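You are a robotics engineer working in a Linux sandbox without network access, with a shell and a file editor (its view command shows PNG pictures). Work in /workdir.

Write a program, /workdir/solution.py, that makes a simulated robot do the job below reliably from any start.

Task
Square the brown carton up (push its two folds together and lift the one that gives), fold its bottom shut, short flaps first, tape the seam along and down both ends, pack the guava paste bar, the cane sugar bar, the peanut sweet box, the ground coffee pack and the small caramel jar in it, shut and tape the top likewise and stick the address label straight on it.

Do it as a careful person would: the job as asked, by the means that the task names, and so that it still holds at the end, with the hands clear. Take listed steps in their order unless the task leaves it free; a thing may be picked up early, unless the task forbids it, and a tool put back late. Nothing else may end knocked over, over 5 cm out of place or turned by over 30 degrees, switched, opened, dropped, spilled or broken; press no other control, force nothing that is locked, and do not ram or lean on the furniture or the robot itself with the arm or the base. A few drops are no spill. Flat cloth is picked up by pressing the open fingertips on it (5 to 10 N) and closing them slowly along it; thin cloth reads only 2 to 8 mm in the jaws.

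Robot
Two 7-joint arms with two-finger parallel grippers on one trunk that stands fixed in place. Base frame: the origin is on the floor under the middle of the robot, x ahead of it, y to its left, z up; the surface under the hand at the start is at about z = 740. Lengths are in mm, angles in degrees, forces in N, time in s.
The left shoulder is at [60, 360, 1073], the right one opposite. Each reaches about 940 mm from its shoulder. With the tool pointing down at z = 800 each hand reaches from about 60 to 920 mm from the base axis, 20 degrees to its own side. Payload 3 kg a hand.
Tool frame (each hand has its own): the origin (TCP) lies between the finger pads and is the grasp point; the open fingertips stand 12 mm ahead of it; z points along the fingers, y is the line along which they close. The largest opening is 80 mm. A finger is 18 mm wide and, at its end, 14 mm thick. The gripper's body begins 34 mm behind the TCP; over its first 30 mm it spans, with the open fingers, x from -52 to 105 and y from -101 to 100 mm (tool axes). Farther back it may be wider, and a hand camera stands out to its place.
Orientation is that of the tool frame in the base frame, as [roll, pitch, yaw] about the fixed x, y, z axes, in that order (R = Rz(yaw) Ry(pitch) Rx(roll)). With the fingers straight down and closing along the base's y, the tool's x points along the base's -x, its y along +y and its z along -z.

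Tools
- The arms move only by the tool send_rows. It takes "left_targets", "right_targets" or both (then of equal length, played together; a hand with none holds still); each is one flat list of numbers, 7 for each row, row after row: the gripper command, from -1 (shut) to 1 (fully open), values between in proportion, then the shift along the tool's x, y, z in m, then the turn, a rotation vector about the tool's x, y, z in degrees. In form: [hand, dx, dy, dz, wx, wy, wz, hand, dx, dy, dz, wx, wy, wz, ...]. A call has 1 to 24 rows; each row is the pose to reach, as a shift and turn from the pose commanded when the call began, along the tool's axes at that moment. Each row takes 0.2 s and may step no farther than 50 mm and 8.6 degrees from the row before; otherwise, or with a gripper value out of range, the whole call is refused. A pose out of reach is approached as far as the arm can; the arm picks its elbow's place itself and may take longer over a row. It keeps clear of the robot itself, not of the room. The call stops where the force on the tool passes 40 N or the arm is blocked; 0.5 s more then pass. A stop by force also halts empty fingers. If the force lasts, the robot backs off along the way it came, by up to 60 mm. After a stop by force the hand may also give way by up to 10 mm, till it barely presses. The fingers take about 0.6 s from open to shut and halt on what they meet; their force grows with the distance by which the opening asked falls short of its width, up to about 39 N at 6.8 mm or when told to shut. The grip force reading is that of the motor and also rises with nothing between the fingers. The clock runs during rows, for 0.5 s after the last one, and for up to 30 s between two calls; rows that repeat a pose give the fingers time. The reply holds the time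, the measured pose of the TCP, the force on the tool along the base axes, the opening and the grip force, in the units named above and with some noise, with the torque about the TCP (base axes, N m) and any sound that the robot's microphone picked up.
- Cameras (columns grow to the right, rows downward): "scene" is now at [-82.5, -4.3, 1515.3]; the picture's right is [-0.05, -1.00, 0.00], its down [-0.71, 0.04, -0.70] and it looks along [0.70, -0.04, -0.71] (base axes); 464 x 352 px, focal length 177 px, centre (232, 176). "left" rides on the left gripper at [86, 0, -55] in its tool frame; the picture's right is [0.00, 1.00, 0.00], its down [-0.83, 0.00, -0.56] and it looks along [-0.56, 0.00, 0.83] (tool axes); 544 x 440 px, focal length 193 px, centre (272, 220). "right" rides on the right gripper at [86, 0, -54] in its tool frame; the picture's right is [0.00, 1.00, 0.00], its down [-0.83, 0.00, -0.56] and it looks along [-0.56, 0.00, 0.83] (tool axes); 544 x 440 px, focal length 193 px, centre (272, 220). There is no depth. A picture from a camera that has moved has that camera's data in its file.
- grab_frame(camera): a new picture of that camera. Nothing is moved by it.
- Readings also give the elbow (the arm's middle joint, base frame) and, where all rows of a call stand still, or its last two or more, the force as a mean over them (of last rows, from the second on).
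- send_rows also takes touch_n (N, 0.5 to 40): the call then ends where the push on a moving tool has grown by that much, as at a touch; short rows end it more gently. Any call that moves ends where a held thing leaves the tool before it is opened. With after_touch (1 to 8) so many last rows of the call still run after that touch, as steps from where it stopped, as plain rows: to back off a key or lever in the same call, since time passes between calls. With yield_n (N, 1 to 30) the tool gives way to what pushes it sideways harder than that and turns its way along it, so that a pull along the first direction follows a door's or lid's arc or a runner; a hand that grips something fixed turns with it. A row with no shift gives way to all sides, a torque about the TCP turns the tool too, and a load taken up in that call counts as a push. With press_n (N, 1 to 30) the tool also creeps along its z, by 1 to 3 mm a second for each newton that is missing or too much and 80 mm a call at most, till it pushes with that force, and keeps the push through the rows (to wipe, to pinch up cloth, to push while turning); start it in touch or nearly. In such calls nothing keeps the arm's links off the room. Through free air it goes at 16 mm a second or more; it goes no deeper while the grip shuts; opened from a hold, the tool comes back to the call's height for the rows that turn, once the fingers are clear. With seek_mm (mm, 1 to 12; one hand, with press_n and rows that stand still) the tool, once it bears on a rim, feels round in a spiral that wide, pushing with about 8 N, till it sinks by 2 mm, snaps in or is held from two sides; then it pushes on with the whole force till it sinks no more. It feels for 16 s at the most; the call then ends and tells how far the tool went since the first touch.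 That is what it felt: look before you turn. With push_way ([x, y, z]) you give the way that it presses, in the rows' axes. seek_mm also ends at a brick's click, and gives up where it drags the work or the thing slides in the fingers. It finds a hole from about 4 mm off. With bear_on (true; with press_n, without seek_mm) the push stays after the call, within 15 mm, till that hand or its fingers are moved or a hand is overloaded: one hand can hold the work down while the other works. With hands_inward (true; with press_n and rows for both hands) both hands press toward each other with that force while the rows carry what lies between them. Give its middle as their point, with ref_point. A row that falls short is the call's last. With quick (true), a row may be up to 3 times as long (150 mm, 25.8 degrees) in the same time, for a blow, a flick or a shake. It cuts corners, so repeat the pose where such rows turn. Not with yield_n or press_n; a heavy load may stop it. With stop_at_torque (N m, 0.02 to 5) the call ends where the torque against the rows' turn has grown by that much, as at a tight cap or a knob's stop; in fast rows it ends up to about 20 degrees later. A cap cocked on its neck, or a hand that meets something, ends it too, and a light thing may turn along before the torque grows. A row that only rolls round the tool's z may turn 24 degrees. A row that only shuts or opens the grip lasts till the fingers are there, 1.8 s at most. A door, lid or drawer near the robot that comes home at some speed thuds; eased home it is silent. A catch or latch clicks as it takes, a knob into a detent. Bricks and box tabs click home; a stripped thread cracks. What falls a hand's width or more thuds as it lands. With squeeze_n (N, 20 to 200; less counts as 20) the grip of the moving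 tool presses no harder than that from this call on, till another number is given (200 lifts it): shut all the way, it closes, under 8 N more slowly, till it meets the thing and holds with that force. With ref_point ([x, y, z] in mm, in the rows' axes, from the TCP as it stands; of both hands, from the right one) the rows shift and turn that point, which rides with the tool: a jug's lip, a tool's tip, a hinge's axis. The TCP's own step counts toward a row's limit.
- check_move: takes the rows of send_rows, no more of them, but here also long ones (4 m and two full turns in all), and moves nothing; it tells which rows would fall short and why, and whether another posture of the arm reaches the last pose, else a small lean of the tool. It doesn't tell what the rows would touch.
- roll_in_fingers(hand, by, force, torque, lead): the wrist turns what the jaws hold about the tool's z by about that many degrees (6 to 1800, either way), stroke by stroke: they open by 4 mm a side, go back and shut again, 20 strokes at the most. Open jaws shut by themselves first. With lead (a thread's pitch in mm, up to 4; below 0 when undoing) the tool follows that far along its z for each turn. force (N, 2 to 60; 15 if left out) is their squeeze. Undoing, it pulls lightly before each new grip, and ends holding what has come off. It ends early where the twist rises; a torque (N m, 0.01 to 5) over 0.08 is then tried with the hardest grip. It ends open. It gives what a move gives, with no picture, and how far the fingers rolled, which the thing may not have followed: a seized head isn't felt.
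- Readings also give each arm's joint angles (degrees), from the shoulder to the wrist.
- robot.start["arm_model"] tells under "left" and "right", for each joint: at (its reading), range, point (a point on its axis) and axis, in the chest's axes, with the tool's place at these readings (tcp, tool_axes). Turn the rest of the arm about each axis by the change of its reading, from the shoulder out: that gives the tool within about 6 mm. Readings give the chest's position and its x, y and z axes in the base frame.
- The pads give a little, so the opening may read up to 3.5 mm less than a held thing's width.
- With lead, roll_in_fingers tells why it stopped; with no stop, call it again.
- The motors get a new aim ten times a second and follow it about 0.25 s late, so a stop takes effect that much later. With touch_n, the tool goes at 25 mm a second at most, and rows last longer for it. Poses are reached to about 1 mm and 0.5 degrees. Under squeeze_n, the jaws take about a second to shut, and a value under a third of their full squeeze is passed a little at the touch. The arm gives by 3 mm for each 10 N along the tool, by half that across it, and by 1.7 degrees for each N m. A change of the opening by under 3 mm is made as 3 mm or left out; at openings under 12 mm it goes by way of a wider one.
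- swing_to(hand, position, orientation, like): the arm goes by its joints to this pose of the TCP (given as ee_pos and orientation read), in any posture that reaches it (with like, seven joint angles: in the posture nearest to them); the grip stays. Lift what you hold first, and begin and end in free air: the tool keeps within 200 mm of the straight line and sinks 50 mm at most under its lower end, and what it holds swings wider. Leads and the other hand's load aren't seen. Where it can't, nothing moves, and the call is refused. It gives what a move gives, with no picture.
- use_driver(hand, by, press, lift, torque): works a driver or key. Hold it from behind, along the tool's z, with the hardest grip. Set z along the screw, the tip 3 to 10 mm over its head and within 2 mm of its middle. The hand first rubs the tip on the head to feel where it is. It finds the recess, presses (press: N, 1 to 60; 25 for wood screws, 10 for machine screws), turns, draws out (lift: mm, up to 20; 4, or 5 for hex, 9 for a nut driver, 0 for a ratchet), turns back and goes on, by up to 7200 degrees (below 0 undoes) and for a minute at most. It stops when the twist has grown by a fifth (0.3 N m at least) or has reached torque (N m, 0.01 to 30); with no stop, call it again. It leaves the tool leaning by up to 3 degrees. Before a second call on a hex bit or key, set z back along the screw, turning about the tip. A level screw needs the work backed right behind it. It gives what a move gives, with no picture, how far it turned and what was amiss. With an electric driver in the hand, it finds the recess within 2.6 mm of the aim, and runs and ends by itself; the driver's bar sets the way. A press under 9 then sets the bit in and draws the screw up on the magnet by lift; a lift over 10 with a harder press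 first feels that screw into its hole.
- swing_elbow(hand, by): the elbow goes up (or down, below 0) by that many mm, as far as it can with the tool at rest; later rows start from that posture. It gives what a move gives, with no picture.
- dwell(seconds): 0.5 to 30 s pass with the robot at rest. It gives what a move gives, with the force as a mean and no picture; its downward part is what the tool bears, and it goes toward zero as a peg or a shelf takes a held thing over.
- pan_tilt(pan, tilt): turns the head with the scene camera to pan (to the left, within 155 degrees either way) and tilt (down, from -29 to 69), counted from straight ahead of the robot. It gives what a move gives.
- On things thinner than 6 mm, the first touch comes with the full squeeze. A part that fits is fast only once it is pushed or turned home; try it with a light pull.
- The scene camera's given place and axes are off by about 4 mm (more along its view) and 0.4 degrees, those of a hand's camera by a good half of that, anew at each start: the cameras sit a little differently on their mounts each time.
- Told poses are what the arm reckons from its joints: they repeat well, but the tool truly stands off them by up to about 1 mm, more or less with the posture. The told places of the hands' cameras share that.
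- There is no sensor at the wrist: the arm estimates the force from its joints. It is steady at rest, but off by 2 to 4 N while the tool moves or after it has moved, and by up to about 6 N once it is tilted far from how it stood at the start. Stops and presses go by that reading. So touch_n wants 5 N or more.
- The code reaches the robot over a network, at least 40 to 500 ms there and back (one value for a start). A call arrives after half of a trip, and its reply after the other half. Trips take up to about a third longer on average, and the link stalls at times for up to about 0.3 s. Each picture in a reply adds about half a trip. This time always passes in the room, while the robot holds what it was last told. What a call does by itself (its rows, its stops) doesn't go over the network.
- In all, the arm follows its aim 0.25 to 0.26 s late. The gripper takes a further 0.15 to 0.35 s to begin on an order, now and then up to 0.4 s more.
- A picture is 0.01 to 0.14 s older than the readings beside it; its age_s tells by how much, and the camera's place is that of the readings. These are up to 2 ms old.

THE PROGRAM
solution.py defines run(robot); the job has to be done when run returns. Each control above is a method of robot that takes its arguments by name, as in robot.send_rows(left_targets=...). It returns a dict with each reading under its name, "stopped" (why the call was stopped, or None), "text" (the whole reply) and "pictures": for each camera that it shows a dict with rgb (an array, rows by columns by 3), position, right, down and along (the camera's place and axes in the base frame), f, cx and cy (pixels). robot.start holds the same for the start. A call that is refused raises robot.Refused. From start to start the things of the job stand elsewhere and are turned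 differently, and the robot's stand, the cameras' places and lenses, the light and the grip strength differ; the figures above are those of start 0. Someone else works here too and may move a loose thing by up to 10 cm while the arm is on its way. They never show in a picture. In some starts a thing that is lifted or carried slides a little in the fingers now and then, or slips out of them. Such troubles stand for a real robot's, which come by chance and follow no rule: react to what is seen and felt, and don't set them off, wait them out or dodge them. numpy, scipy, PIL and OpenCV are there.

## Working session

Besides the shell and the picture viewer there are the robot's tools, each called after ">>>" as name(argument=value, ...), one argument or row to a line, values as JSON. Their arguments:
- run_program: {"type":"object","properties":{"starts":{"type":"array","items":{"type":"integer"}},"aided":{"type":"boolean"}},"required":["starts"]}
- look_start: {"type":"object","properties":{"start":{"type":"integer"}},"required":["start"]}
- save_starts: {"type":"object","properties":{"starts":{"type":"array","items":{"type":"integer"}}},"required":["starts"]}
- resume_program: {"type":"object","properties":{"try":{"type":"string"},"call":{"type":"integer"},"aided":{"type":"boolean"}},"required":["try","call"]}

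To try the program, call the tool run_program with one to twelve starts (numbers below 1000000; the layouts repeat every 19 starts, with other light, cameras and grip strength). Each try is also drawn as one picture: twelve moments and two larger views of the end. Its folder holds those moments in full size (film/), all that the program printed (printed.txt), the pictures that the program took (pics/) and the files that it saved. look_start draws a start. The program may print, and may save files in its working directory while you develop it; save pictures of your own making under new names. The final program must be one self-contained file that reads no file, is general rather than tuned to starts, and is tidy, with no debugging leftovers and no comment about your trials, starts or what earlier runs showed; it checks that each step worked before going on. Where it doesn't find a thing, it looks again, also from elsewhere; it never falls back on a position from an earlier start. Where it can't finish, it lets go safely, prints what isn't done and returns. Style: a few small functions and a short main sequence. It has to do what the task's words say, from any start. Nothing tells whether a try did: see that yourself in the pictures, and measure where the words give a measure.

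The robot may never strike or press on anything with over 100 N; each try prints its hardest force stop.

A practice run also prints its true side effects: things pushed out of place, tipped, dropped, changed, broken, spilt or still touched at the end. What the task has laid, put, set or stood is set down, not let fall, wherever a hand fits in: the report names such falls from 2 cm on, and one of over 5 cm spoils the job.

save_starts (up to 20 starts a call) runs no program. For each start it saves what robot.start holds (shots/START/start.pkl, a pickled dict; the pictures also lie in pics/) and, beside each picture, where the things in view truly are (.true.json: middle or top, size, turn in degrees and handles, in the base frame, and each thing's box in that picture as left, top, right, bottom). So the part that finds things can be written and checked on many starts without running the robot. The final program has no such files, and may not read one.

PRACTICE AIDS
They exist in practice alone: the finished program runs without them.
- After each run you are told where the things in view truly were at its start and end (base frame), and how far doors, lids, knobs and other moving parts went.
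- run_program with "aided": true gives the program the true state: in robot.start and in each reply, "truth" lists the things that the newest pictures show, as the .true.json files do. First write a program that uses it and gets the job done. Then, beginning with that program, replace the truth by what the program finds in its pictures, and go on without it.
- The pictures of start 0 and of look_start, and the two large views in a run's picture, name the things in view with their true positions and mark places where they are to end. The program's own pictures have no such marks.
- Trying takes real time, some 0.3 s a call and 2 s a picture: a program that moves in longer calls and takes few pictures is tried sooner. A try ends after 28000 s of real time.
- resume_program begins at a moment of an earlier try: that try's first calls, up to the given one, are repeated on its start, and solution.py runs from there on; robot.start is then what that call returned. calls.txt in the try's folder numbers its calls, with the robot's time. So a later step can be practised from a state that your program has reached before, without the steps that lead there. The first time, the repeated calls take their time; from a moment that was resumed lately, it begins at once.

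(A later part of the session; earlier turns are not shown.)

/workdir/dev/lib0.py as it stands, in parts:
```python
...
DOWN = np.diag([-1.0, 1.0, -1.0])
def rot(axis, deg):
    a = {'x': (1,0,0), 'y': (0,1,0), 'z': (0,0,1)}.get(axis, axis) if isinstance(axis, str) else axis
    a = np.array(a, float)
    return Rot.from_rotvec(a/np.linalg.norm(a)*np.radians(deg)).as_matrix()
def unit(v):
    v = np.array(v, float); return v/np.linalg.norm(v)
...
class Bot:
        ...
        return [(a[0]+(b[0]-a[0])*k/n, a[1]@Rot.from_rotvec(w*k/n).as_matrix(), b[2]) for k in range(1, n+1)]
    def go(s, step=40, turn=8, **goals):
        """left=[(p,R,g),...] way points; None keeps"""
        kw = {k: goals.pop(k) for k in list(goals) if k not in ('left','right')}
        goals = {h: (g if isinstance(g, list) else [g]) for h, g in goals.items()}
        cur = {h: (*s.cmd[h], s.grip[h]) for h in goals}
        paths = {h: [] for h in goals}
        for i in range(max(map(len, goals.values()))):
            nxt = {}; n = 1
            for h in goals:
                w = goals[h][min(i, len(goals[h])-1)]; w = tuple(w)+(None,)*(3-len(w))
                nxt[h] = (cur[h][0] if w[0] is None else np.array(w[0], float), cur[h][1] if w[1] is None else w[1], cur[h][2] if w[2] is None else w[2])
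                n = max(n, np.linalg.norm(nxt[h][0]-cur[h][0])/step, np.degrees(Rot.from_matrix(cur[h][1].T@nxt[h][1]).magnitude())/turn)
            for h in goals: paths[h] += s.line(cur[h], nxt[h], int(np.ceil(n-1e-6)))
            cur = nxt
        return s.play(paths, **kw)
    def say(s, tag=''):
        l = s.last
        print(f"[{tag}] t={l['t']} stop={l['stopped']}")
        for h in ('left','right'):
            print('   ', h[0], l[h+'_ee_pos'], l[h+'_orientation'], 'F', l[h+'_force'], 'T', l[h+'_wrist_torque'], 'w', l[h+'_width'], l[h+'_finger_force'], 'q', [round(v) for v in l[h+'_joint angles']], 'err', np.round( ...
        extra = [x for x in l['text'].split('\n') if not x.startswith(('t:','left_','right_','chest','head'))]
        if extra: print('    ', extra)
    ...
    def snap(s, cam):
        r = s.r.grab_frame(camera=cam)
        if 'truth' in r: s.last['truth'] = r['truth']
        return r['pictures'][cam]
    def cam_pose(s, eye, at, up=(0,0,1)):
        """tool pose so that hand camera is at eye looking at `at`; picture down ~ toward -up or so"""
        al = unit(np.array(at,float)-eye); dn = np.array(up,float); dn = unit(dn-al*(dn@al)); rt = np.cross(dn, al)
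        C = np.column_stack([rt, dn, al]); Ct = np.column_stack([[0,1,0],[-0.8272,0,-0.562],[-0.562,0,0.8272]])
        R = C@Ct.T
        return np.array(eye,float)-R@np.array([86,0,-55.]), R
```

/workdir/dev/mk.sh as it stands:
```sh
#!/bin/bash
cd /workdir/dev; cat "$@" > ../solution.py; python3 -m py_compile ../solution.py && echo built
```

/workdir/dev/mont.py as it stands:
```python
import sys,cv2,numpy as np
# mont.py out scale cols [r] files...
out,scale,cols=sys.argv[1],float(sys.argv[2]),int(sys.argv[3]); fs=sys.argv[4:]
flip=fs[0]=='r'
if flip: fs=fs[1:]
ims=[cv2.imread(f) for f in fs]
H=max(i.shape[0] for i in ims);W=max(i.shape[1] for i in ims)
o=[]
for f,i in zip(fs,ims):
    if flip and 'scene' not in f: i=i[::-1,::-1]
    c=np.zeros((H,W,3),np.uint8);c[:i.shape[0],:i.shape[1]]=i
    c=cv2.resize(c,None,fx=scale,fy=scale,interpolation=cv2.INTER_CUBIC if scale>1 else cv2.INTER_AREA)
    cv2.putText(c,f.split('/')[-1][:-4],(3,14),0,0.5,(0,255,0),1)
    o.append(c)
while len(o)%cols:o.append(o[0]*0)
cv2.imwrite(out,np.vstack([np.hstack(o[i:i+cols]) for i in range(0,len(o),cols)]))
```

View /workdir/pics/m.png

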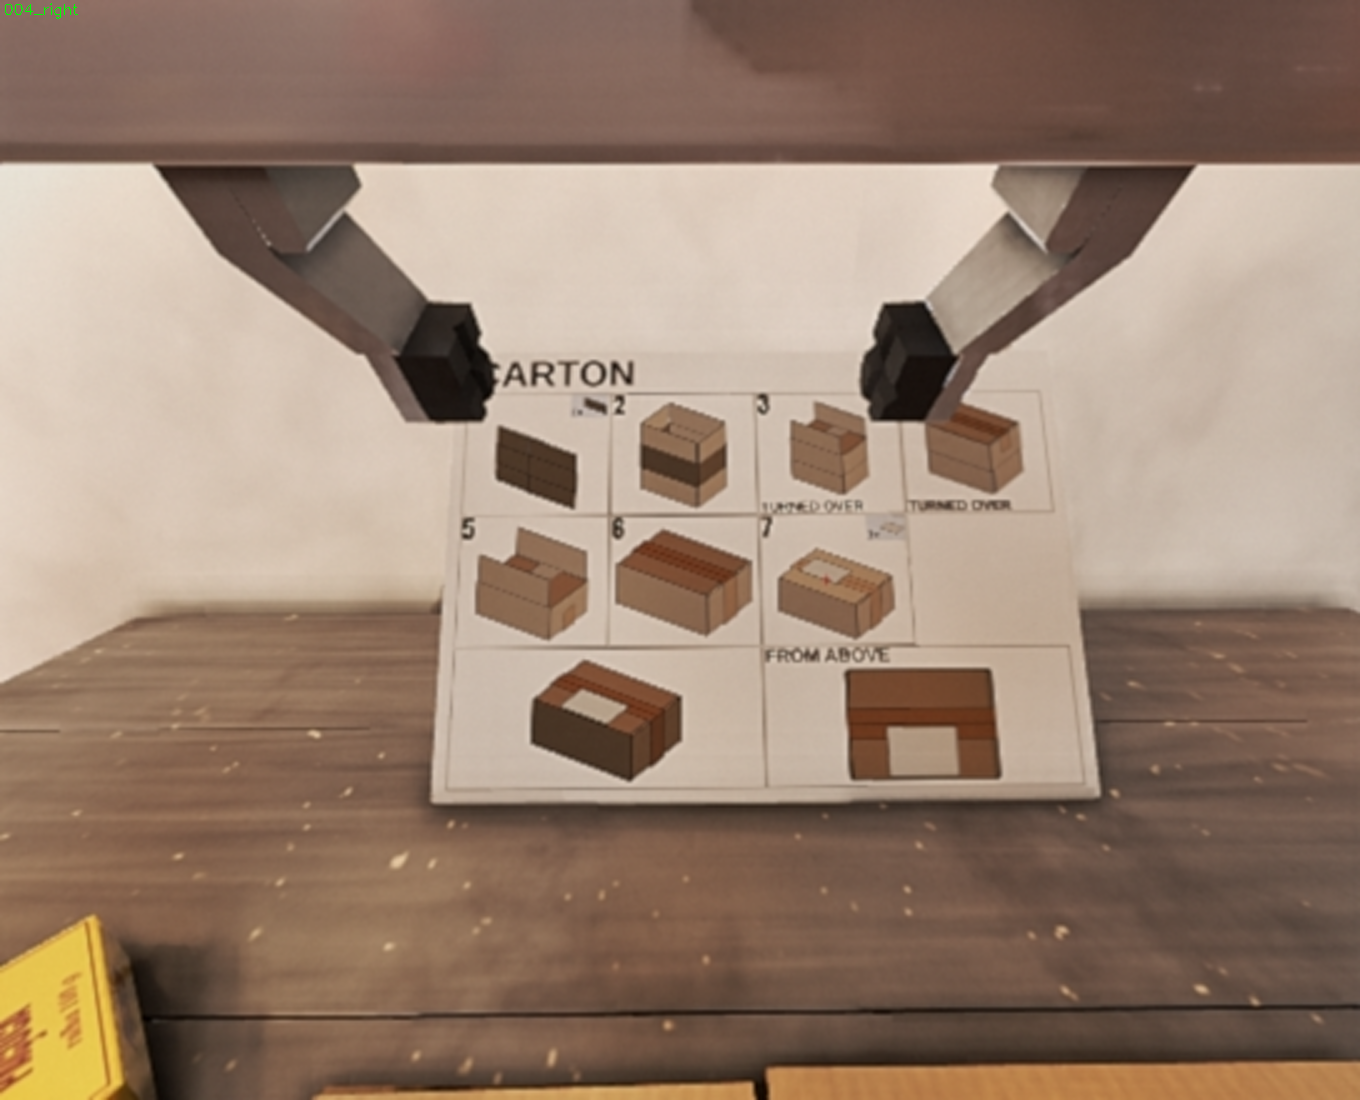

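View /workdir/pics/m2.png

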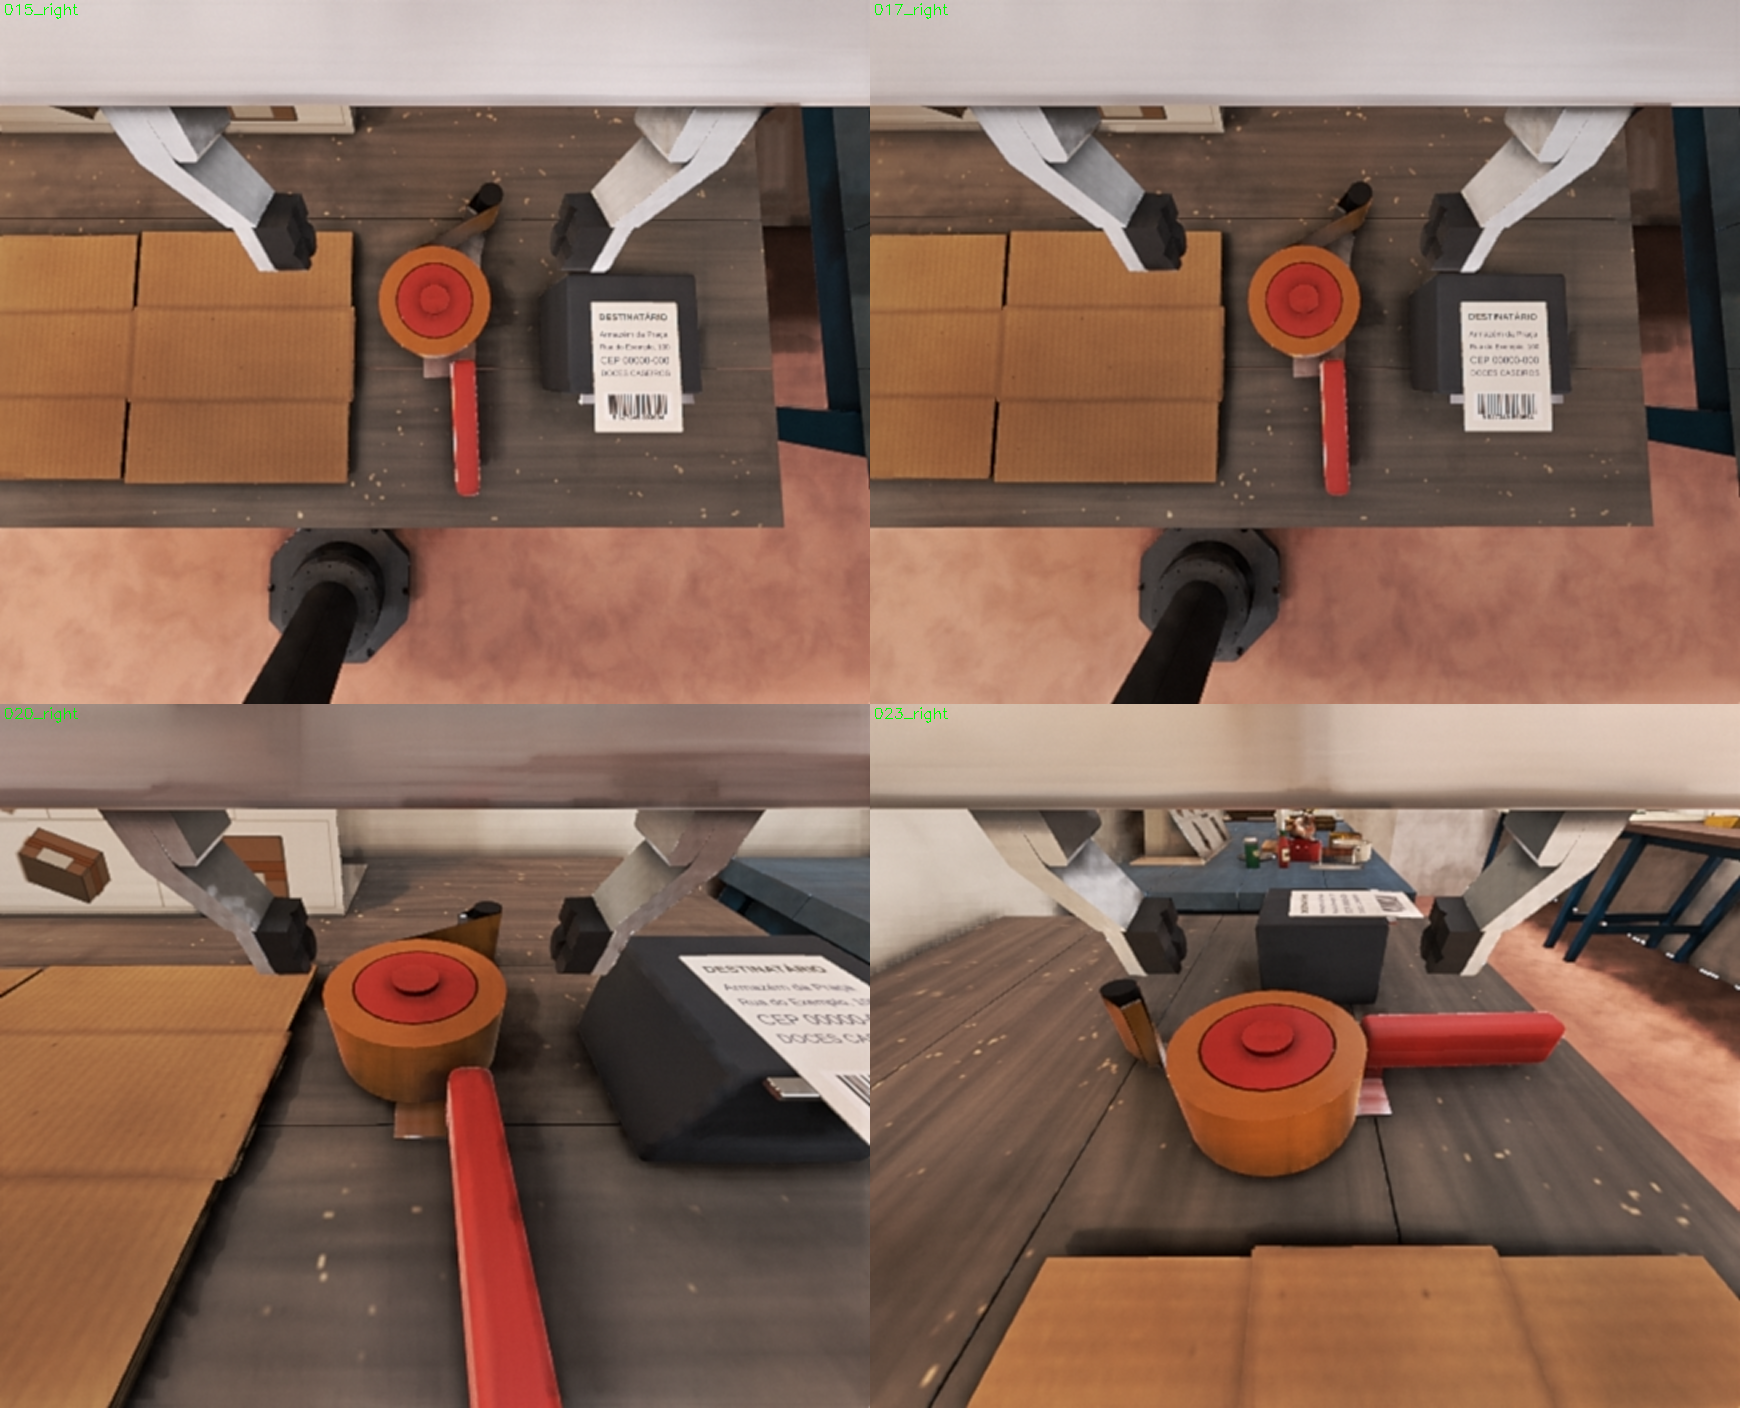

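View /workdir/runs/003_start0/film.png

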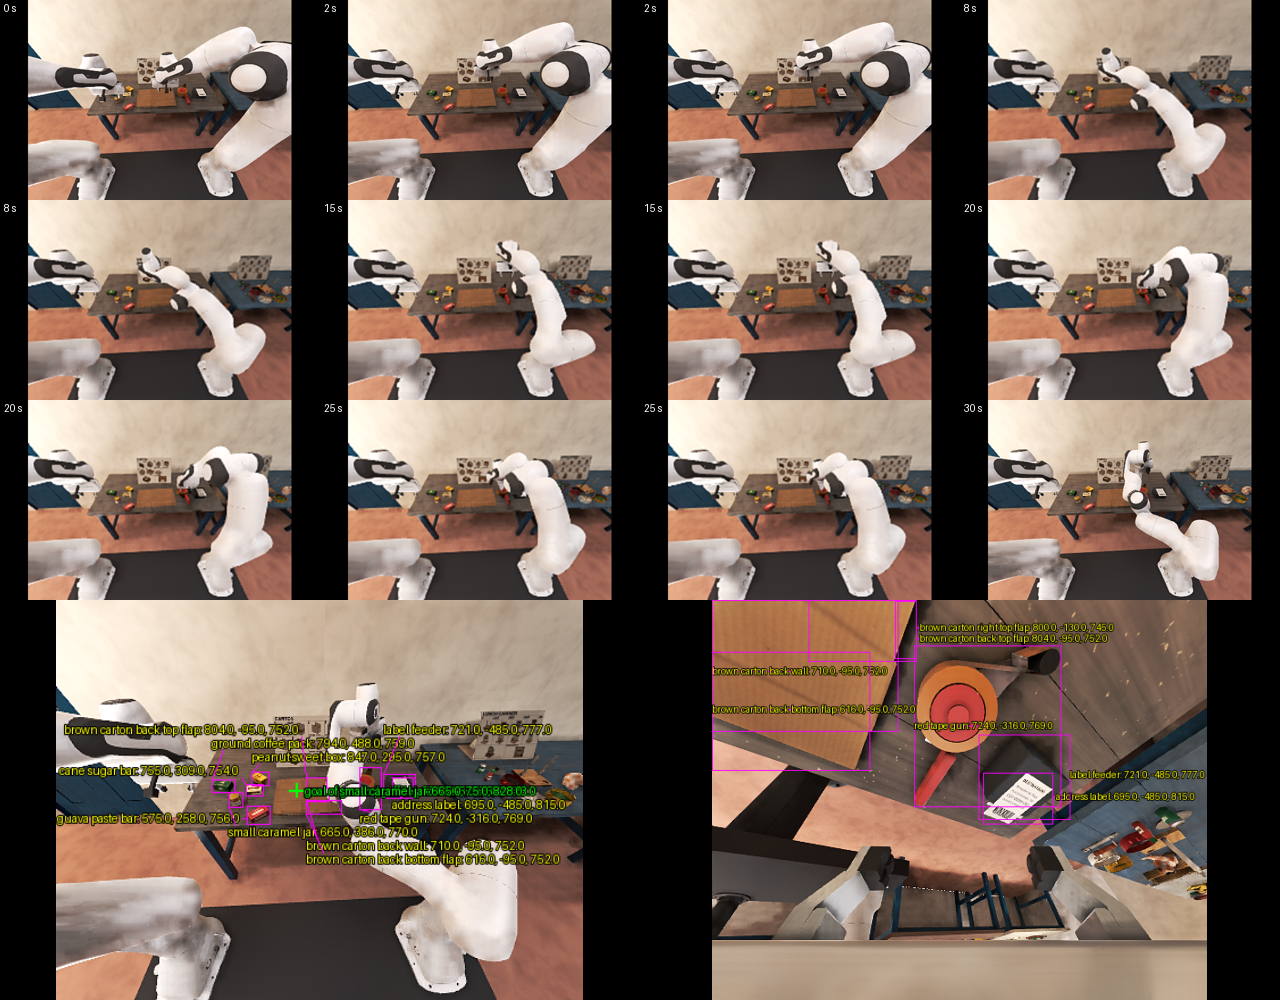

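```bash
cd /workdir/dev; cat > kin.py <<'E'
import numpy as np, pickle
from scipy.spatial.transform import Rotation as Rot
from lib0 import *
S=pickle.load(open('/workdir/shots/0/start.pkl','rb'))
def rv(a,t):
    K=np.array([[0,-a[2],a[1]],[a[2],0,-a[0]],[-a[1],a[0],0]]); return np.eye(3)+np.sin(t)*K+(1-np.cos(t))*K@K
class Arm:
    def __init__(s,h):
        m=S['arm_model'][h]; c=np.array(S['chest position'])
        s.q0=np.radians(m['at']); s.P=np.array(m['point'])+c; s.A=np.array([unit(a) for a in m['axis']])
        s.tcp=np.array(m['tcp'])+c; s.R0=np.array(m['tool_axes']).T; s.rng=np.radians(m['range'])
        s.home=np.radians([0,10,0,110,0,60,0])
    def fk(s,q):
        R=np.eye(3);t=np.zeros(3);P=[];A=[]
        for i in range(7):
            p=R@s.P[i]+t;a=R@s.A[i];P.append(p);A.append(a)
            Q=rv(a,q[i]-s.q0[i]);R=Q@R;t=Q@(t-p)+p
        return R@s.tcp+t,R@s.R0,np.array(P),np.array(A)
    def ik(s,p,R,q=None,it=150):
        q=(s.home if q is None else np.radians(q)).copy()
        for k in range(it):
            x,Q,P,A=s.fk(q)
            e=np.r_[(p-x)/300,Rot.from_matrix(R@Q.T).as_rotvec()]
            if np.linalg.norm(e)<1e-3:break
            J=np.vstack([np.cross(A,x-P).T/300,A.T])
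            n=np.linalg.norm(e)
            if n>.3:e=e*.3/n
            free=np.ones(7)
            for _ in range(3):
                Jf=J*free
                d=Jf.T@np.linalg.solve(Jf@Jf.T+1e-3*np.eye(6),e)
                bad=((q+d<s.rng[:,0])|(q+d>s.rng[:,1]))&(free>0)
                if not bad.any():break
                free[bad]=0
            q=np.clip(q+d,s.rng[:,0],s.rng[:,1])
        x,Q,P,A=s.fk(q)
        return np.degrees(q),np.linalg.norm(p-x),np.degrees(Rot.from_matrix(R@Q.T).magnitude()),P
ARM={h:Arm(h) for h in('left','right')}
def chk(h,p,R,q=None,tag=''):
    q,e,a,P=ARM[h].ik(np.array(p,float),R,q)
    print(tag,h,np.round(p),'q',np.round(q).astype(int),'err %.0f %.0f'%(e,a),'elbow',np.round(P[3]),'wrist',np.round(P[4]));return q
if __name__=='__main__':
    print(ARM['right'].fk(np.radians([32, 43, -26, 92, 4, 52, 99]))[0])
    for y in(200,100,0,-100,-200):
        for x in (550,650,750):
            chk('right',(x,y,800),DOWN)
    for y in(150,0,-150):
        chk('right',(600,y,1000),rot('y',-90)@DOWN)
E
python3 kin.py
cat > geo.py <<'E'
import numpy as np,json,cv2
def load(f):
    c=json.load(open(f[:-4]+'.json')); c={k:np.array(v) for k,v in c.items()}; c['rgb']=cv2.imread(f)[...,::-1]; return c
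def ray(c,u,v): return c['along']+c['right']*(u-c['cx'])/c['f']+c['down']*(v-c['cy'])/c['f']
def onz(c,u,v,z): d=ray(c,u,v); return c['position']+d*(z-c['position'][2])/d[2]
def proj(c,P):
    d=np.asarray(P,float)-c['position']; z=d@c['along']; return np.stack([c['cx']+c['f']*(d@c['right'])/z,c['cy']+c['f']*(d@c['down'])/z],-1)
def ortho(c,z,x0,x1,y0,y1,s=2,grid=50):
    xs=np.arange(x1,x0,-1/s);ys=np.arange(y1,y0,-1/s)
    X,Y=np.meshgrid(xs,ys,indexing='ij');P=np.stack([X,Y,X*0+z],-1);uv=proj(c,P).astype(np.float32)-.5
    im=cv2.remap(np.ascontiguousarray(c['rgb'][...,::-1]),uv[...,0],uv[...,1],cv2.INTER_CUBIC)
    if grid:
        for x in range(int(np.ceil(x0/grid)*grid),int(x1),grid):
            r=int((x1-x)*s);im[r,::4]=(0,255,0);cv2.putText(im,str(x),(0,r),0,.4,(0,255,255))
        for y in range(int(np.ceil(y0/grid)*grid),int(y1),grid):
            r=min(int((y1-y)*s),im.shape[1]-1);im[::4,r]=(0,255,0);cv2.putText(im,str(y),(r,10),0,.4,(0,255,255))
    return im
E
python3 -c "
from geo import *
c=load('/workdir/runs/003_start0/pics/002_scene.png')
cv2.imwrite('/workdir/pics/o.png',ortho(c,740,400,1350,-800,850,0.8,100))
"
```

```text
[ 737.21072982 -270.99176241  862.08325969]
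 right [550 200 800] q [ 41  56  11  74 -12  51  55] err 0 0 elbow [ 282. -147. 1183.] wrist [ 499.  128. 1007.]
 right [650 200 800] q [43 73  0 40  0 66 44] err 13 0 elbow [ 297. -135. 1084.] wrist [ 576.  130. 1008.]
 right [750 200 800] q [38 73  3 42 -3 58 40] err 64 8 elbow [ 315. -157. 1086.] wrist [ 612.   86. 1001.]
 right [550 100 800] q [ 34  43  10  97 -11  40  50] err 0 0 elbow [ 281. -194. 1247.] wrist [ 493.   33. 1007.]
 right [650 100 800] q [32 56  8 72 -9 52 42] err 0 0 elbow [ 315. -186. 1180.] wrist [ 585.   41. 1007.]
 right [750 100 800] q [32 76  5 36 -5 66 35] err 19 2 elbow [ 333. -181. 1070.] wrist [ 655.   34. 1004.]
 right [550   0 800] q [ 27  35   9 114 -10  33  43] err 0 0 elbow [ 274. -237. 1287.] wrist [ 485.  -60. 1007.]
 right [650   0 800] q [25 46  7 92 -8 43 36] err 0 0 elbow [ 313. -230. 1234.] wrist [ 579.  -52. 1007.]
 right [750   0 800] q [24 64  6 58 -6 59 30] err 0 0 elbow [ 348. -221. 1137.] wrist [ 674.  -44. 1007.]
 right [ 550 -100  800] q [ 20  28   7 125  -8  27  33] err 0 0 elbow [ 265. -274. 1313.] wrist [ 477. -148. 1007.]
 right [ 650 -100  800] q [ 18  39   6 105  -6  37  28] err 0 0 elbow [ 307. -270. 1267.] wrist [ 572. -141. 1007.]
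 right [ 750 -100  800] q [17 54  5 77 -5 50 23] err 0 0 elbow [ 348. -264. 1193.] wrist [ 669. -135. 1007.]
 right [ 550 -200  800] q [ 13  24   5 133  -5  23  22] err 0 0 elbow [ 256. -309. 1329.] wrist [ 468. -233. 1007.]
 right [ 650 -200  800] q [ 11  35   4 113  -4  33  18] err 0 0 elbow [ 301. -306. 1286.] wrist [ 566. -227. 1007.]
 right [ 750 -200  800] q [11 48  3 87 -3 45 15] err 0 0 elbow [ 345. -302. 1221.] wrist [ 665. -223. 1007.]
 right [ 600  150 1000] q [113  97 -87 109  -4   3 101] err 0 0 elbow [  14.  -39. 1032.] wrist [ 393.   64. 1017.]
 right [ 600    0 1000] q [-67 -93 104 130  38 -20  63] err 0 0 elbow [  10.  -39. 1036.] wrist [393. -78. 959.]
 right [ 600 -150 1000] q [-69 -96 103 145  19 -28  85] err 19 7 elbow [  21.  -40. 1019.] wrist [ 382. -193.  987.]Traceback (most recent call last):
  File "<string>", line 4, in <module>
    cv2.imwrite('/workdir/pics/o.png',ortho(c,740,400,1350,-800,850,0.8,100))
                                      ~~~~~^^^^^^^^^^^^^^^^^^^^^^^^^^^^^^^^^
  File "/workdir/dev/geo.py", line 14, in ortho
    r=int((x1-x)*s);im[r,::4]=(0,255,0);cv2.putText(im,str(x),(0,r),0,.4,(0,255,255))
                    ~~^^^^^^^
IndexError: index 760 is out of bounds for axis 0 with size 760
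```

View /workdir/pics/o.png

```text
The path /workdir/pics/o.png does not exist. Please provide a valid path.
```

```bash
cd /workdir/dev; sed -i 's/r=int((x1-x)\*s);/r=min(int((x1-x)*s),im.shape[0]-1);/' geo.py; python3 -c "
from geo import *
c=load('/workdir/runs/003_start0/pics/002_scene.png')
a=ortho(c,740,400,1350,-800,850,0.7,100)
c=load('/workdir/runs/003_start0/pics/015_right.png')
b=ortho(c,798,540,920,-600,-215,3,50)
cv2.imwrite('/workdir/pics/o.png',np.vstack([a,b[:,:a.shape[1]]]))
"
```

```text
(no output)
```

View /workdir/pics/o.png

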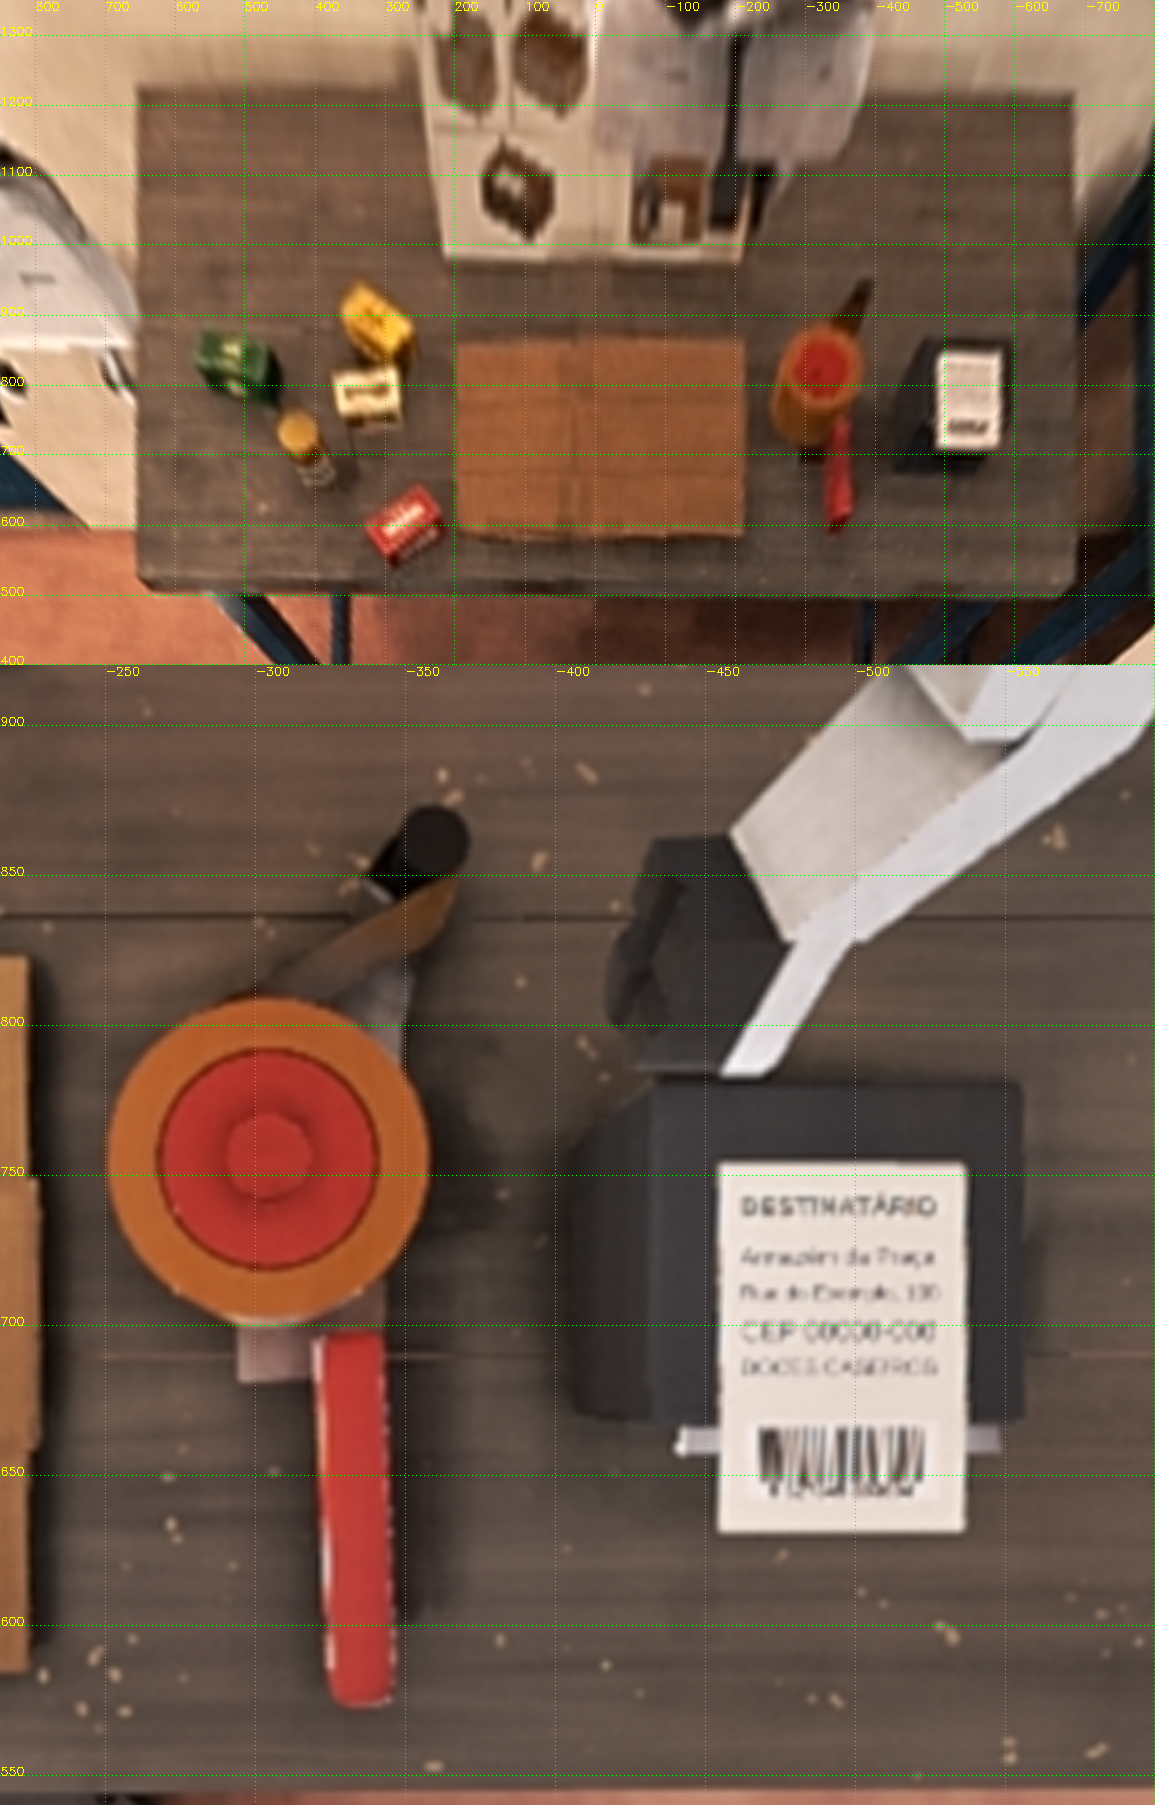

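```bash
cd /workdir/dev; sed -i "s/if not x.startswith(('t:','left_','right_','chest','head'))/if not x.startswith(('t:','left_','right_','chest','head','left joints','right joints'))/" lib0.py
sed -i "s/def go(s, step=40, turn=8,/def go(s, step=35, turn=7.5,/" lib0.py
cat > e2.py <<'E'
def run(robot):
    b = Bot(robot)
    b.go(left=((450,450,1050),DOWN,1), right=[((645,-337,900),DOWN,.5),((645,-337,769),)]); b.say('a')
    b.go(right=(None,None,-1)); b.say('grip'); b.snap('right')
    b.go(right=((645,-337,900),)); b.say('lift');
    G=np.array([600,-120,900.])
    b.go(right=(G,rot('z',90)@DOWN)); b.say('turn')
    roller=G+rot('z',90)@np.array([216,-23,0]); print(roller)
    for off,up in [((-15,0,120),(0,-1,0)),((-110,30,50),(0,0,1)),((0,110,50),(0,0,1)),((-80,80,10),(0,0,1)),((-30,60,190),(0,-1,0))]:
        eye=roller+off
        at=roller+(0,-15,0)
        p,R=b.cam_pose(eye,at,up)
        R2=R@rot('y',22); p2=eye-R2@np.array([86,0,-55.])
        print(p2)
        b.go(left=[(p2+(0,80,60),R2),(p2,R2)]); b.say('look'); b.snap('left')
        b.go(left=(b.cmd['left'][0]+(0,80,60),))
E
python3 - <<'E'
from kin import *
class B: pass
roller=np.array([600,-120,900.])+rot('z',90)@np.array([216,-23,0])
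for off,up in [((-15,0,120),(0,-1,0)),((-110,30,50),(0,0,1)),((0,110,50),(0,0,1)),((-80,80,10),(0,0,1)),((-30,60,190),(0,-1,0))]:
    eye=roller+off; at=roller+(0,-15,0)
    p,R=Bot.cam_pose(None,eye,at,up); R2=R@rot('y',22); p2=eye-R2@np.array([86,0,-55.])
    print(p2-roller,np.round(R2[:,2],2),np.round(R2[:,0],2)); chk('left',p2,R2)
E
./mk.sh lib0.py e2.py
```

```text
[ -2.46939735 -14.69836505  19.75517879] [ 0.08  0.76 -0.65] [-0.09  0.65  0.75]
 left [621.  81. 920.] q [ 29  40  12  86 -46  90 -31] err 0 0 elbow [ 284.  215. 1262.] wrist [ 552.  -26. 1105.]
[-22.15304713  -5.93738981  12.40347088] [ 0.18 -0.07 -0.98] [-0.91  0.37 -0.19]
 left [601.  90. 912.] q [ 16  18  10 124  -8  28  10] err 0 0 elbow [ 225.  297. 1348.] wrist [ 492.  152. 1099.]
[ 0.         14.43519848 14.09107593] [ 0.   -0.21 -0.98] [ 0.    0.98 -0.21]
 left [623. 110. 914.] q [  4  22  19 116   7  39 -74] err 0 0 elbow [ 250.  320. 1336.] wrist [ 538.  177. 1111.]
[-14.35655125   2.04840461   3.95280826] [ 0.31 -0.37 -0.87] [-0.56  0.67 -0.49]
 left [609.  98. 904.] q [  0  21  28 130  32   5 -57] err 0 0 elbow [ 239.  321. 1343.] wrist [ 460.  160. 1061.]
[-15.2909035   20.91823859  96.84238881] [ 0.13  0.57 -0.81] [-0.09  0.82  0.57]
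 left [608. 117. 997.] q [ 21  21  14 103 -39  76 -36] err 0 0 elbow [ 229.  274. 1339.] wrist [ 524.   57. 1197.]
built
```

```bash
cd /workdir/dev; cat > e2.py <<'E'
def run(robot):
    b = Bot(robot)
    b.go(left=((560,250,960),DOWN,1), right=[((645,-337,900),DOWN,.5),((645,-337,769),)]); b.say('a')
    b.go(right=(None,None,-1)); b.say('grip'); b.snap('right')
    b.go(right=((645,-337,900),)); b.say('lift');
    tip=np.array([216,-23,0.])
    b.go(right=((500,-120,880),rot('z',90)@DOWN)); b.say('turn')
    for Q,at in [(rot('z',90),(500,250,890)),(rot('y',60)@rot('z',90),(500,250,890)),(rot('y',-60)@rot('z',90),(500,250,890)),(rot('x',20)@rot('z',90),(490,205,915)),(rot('z',90),(480,170,950))]:
        b.go(right=(np.array(at)-Q@tip,Q@DOWN)); b.say('look'); b.snap('left')
    b.snap('right')
E
./mk.sh lib0.py e2.py
```

```text
built
```

>>> run_program(
  starts=[0],
)

```text
start 0: the program ran to its end; ended at 25 s after 16 calls; force stops 0; side effects: yard tape gun is still touched; picture: runs/004_start0/film.png
truly, at the start (base frame, mm): guava paste bar middle [575.0, 258.0, 756.0], turned -54.0 degrees; brown carton inside top [665.0, 75.0, 828.0], turned -90.0 degrees; cane sugar bar middle [755.0, 309.0, 754.0], turned -83.0 degrees; peanut sweet box middle [847.0, 295.0, 757.0], turned 52.0 degrees; ground coffee pack middle [794.0, 488.0, 759.0], turned 75.0 degrees; small caramel jar middle [665.0, 386.0, 770.0], turned -84.0 degrees; address label middle [695.0, -485.0, 815.0], turned -90.0 degrees; brown carton back bottom flap middle [616.0, -95.0, 752.0], turned to 0.0 degrees (shut 90.0, open 0.0); brown carton right bottom flap middle [620.0, -130.0, 745.0], turned to -0.0 degrees (shut 90.0, open 0.0); brown carton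 back wall middle [710.0, -95.0, 752.0], turned to 178.0 degrees (shut 90.0, open 0.0); brown carton front bottom flap middle [616.0, 75.0, 742.0], turned to 0.0 degrees (shut 90.0, open 0.0); brown carton left bottom flap middle [620.0, 110.0, 749.0], turned to 0.0 degrees (shut 90.0, open 0.0); brown carton left wall middle [710.0, 110.0, 749.0], turned to 2.0 degrees (shut 90.0, open 0.0); brown carton back top flap middle [804.0, -95.0, 752.0], turned to 0.0 degrees (shut 90.0, open 0.0); red tape gun middle [724.0, -316.0, 769.0], turned 2.0 degrees; brown carton front top flap middle [804.0, 75.0, 742.0], turned to 0.0 degrees (shut 90.0, open 0.0)
truly, at the end (base frame, mm): guava paste bar middle [575.0, 258.0, 756.0], turned -54.0 degrees; brown carton inside top [665.0, 75.0, 828.0], turned -90.0 degrees; cane sugar bar middle [755.0, 309.0, 754.0], turned -83.0 degrees; peanut sweet box middle [847.0, 295.0, 757.0], turned 52.0 degrees; ground coffee pack middle [794.0, 488.0, 759.0], turned 75.0 degrees; small caramel jar middle [665.0, 386.0, 770.0], turned -84.0 degrees; address label middle [695.0, -485.0, 815.0], turned -90.0 degrees; red tape gun middle [439.0, 33.0, 947.0], turned 90.0 degrees; brown carton back bottom flap middle [616.0, -95.0, 752.0], turned to 0.0 degrees (shut 90.0, open 0.0); brown carton left bottom flap middle [620.0, 110.0, 749.0], turned to 0.0 degrees (shut 90.0, open 0.0); brown carton front bottom flap middle [616.0, 75.0, 742.0], turned to 0.0 degrees (shut 90.0, open 0.0); brown carton left wall middle [710.0, 110.0, 749.0], turned to 2.0 degrees (shut 90.0, open 0.0); brown carton back wall middle [710.0, -95.0, 752.0], turned to 178.0 degrees (shut 90.0, open 0.0); brown carton left top flap middle [800.0, 110.0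, 749.0], turned to 0.0 degrees (shut 90.0, open 0.0); brown carton front top flap middle [804.0, 75.0, 742.0], turned to 0.0 degrees (shut 90.0, open 0.0); brown carton back top flap middle [804.0, -95.0, 752.0], turned to 0.0 degrees (shut 90.0, open 0.0)
truly, parts that move: brown carton back bottom flap turns from 90 (shut) to 0 (open) degrees: 0 at the start, 0 to 0 on the way, 0 at the end; brown carton right bottom flap turns from 90 (shut) to 0 (open) degrees: -0 at the start, -0 to -0 on the way, -0 at the end; brown carton back wall turns from 90 (shut) to 0 (open) degrees: 178 at the start, 178 to 178 on the way, 178 at the end; brown carton front bottom flap turns from 90 (shut) to 0 (open) degrees: 0 at the start, 0 to 0 on the way, 0 at the end; brown carton left bottom flap turns from 90 (shut) to 0 (open) degrees: 0 at the start, 0 to 0 on the way, 0 at the end; brown carton left wall turns from 90 (shut) to 0 (open) degrees: 2 at the start, 2 to 2 on the way, 2 at the end; brown carton back top flap turns from 90 (shut) to 0 (open) degrees: 0 at the start, 0 to 0 on the way, 0 at the end; brown carton front top flap turns from 90 (shut) to 0 (open) degrees: 0 at the start, 0 to 0 on the way, 0 at the end
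 44, 13] err [-0.3  0.4 -0.1]
    r [645.0, -336.7, 769.0] [180.0, 0.0, -179.8] F [-0.4, 0.5, 0.1] T [-0.08, 0.05, 0.29] w 21.8 38.7 q [6, 36, -3, 118, 4, 27, -1] err [0.  0.3 0. ]
[lift] t=7.1 stop=None
    l [559.7, 250.4, 959.9] [-180.0, 0.1, 180.0] F [1.3, 1.5, 0.2] T [0.0, 0.08, -0.07] w 80.0 0.1 q [5, 3, 7, 133, 0, 44, 13] err [-0.3  0.4 -0.1]
    r [643.9, -336.9, 900.0] [-179.8, -0.8, 180.0] F [0.9, -0.8, -4.4] T [-0.25, 0.49, 0.09] w 21.8 39.0 q [7, 20, -5, 119, 2, 42, 1] err [-1.1  0.1  0. ]
[turn] t=10.3 stop=None
    l [559.7, 250.4, 960.0] [-180.0, 0.1, 180.0] F [2.3, 1.7, 0.2] T [-0.11, 0.17, -0.1] w 80.0 0.1 q [5, 3, 7, 133, 0, 44, 13] err [-0.3  0.4  0. ]
    r [499.5, -120.1, 879.9] [-179.6, -0.1, -90.4] F [-0.5, -1.4, -4.5] T [-0.42, -0.16, 0.07] w 21.8 38.9 q [13, 11, 15, 138, -6, 32, -57] err [-0.5 -0.1 -0.1]
[look] t=12.0 stop=None
    l [559.6, 250.2, 960.0] [-180.0, 0.1, 180.0] F [2.2, 1.5, 0.3] T [-0.11, 0.11, -0.11] w 80.0 0.1 q [5, 3, 7, 133, 0, 44, 13] err [-0.4  0.2  0. ]
    r [476.4, 33.5, 889.8] [-180.0, 0.2, -89.9] F [0.4, -0.2, -3.3] T [-0.48, -0.09, 0.07] w 21.8 38.9 q [25, 20, 19, 122, -10, 39, -40] err [-0.6 -0.5 -0.2]
[look] t=14.8 stop=None
    l [559.6, 250.3, 960.0] [-180.0, 0.2, 180.0] F [2.1, 2.1, 0.1] T [-0.17, 0.14, -0.04] w 80.0 0.1 q [5, 3, 7, 133, 0, 44, 13] err [-0.4  0.3  0. ]
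    r [487.9, 33.9, 909.9] [119.9, 0.1, -90.1] F [0.7, -1.5, -5.6] T [-0.59, 0.15, 0.0] w 21.8 38.9 q [15, 54, 26, 72, 15, 107, -52] err [-0.6 -0.1 -0. ]
[look] t=19.1 stop=None
    l [560.0, 250.1, 959.8] [-180.0, 0.1, 180.0] F [1.8, 2.1, -0.7] T [-0.15, 0.08, 0.0] w 80.0 0.1 q [5, 3, 7, 133, 0, 44, 13] err [ 0.   0.1 -0.2]
    r [488.5, 33.8, 870.2] [-120.0, -0.1, -89.8] F [-1.3, -0.8, -3.1] T [-0.53, -0.22, 0.01] w 21.8 39.1 q [64, 22, -14, 129, -108, 41, 60] err [ 0.  -0.2  0.1]
[look] t=22.1 stop=None
    l [560.3, 249.7, 959.8] [-180.0, 0.2, 180.0] F [2.1, 2.2, -0.7] T [-0.22, 0.08, 0.05] w 80.0 0.0 q [5, 3, 7, 133, 0, 44, 13] err [ 0.3 -0.3 -0.2]
    r [466.8, 1.8, 841.0] [-179.9, 19.8, -90.0] F [-0.6, -1.9, -6.8] T [-0.25, -0.2, 0.03] w 21.8 38.1 q [-14, 32, 48, 135, -25, 14, -38] err [-0.2 -0.2 -0.1]
[look] t=24.2 stop=None
    l [560.0, 249.9, 959.6] [-180.0, 0.1, 180.0] F [0.1, 2.0, -0.8] T [-0.2, -0.13, 0.09] w 80.0 0.1 q [5, 3, 7, 133, 0, 44, 13] err [ 0.  -0.1 -0.4]
    r [456.4, -46.9, 949.9] [179.9, 0.1, -89.9] F [-0.7, 1.6, -3.8] T [-0.65, -0.18, 0.04] w 21.8 38.9 q [-31, 8, 69, 135, -10, 43, -44] err [-0.6 -0.9 -0.1]
```

```bash
cd /workdir; P=runs/004_start0/pics; ls $P/*.png; python3 dev/mont.py pics/m.png 1.5 2 r $(ls $P/*_left.png | tail -n +2) $(ls $P/*_right.png | tail -1)
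```

```text
runs/004_start0/pics/000_left.png
runs/004_start0/pics/000_right.png
runs/004_start0/pics/000_scene.png
runs/004_start0/pics/004_right.png
runs/004_start0/pics/009_left.png
runs/004_start0/pics/011_left.png
runs/004_start0/pics/014_left.png
runs/004_start0/pics/016_left.png
runs/004_start0/pics/019_left.png
runs/004_start0/pics/020_right.png
```

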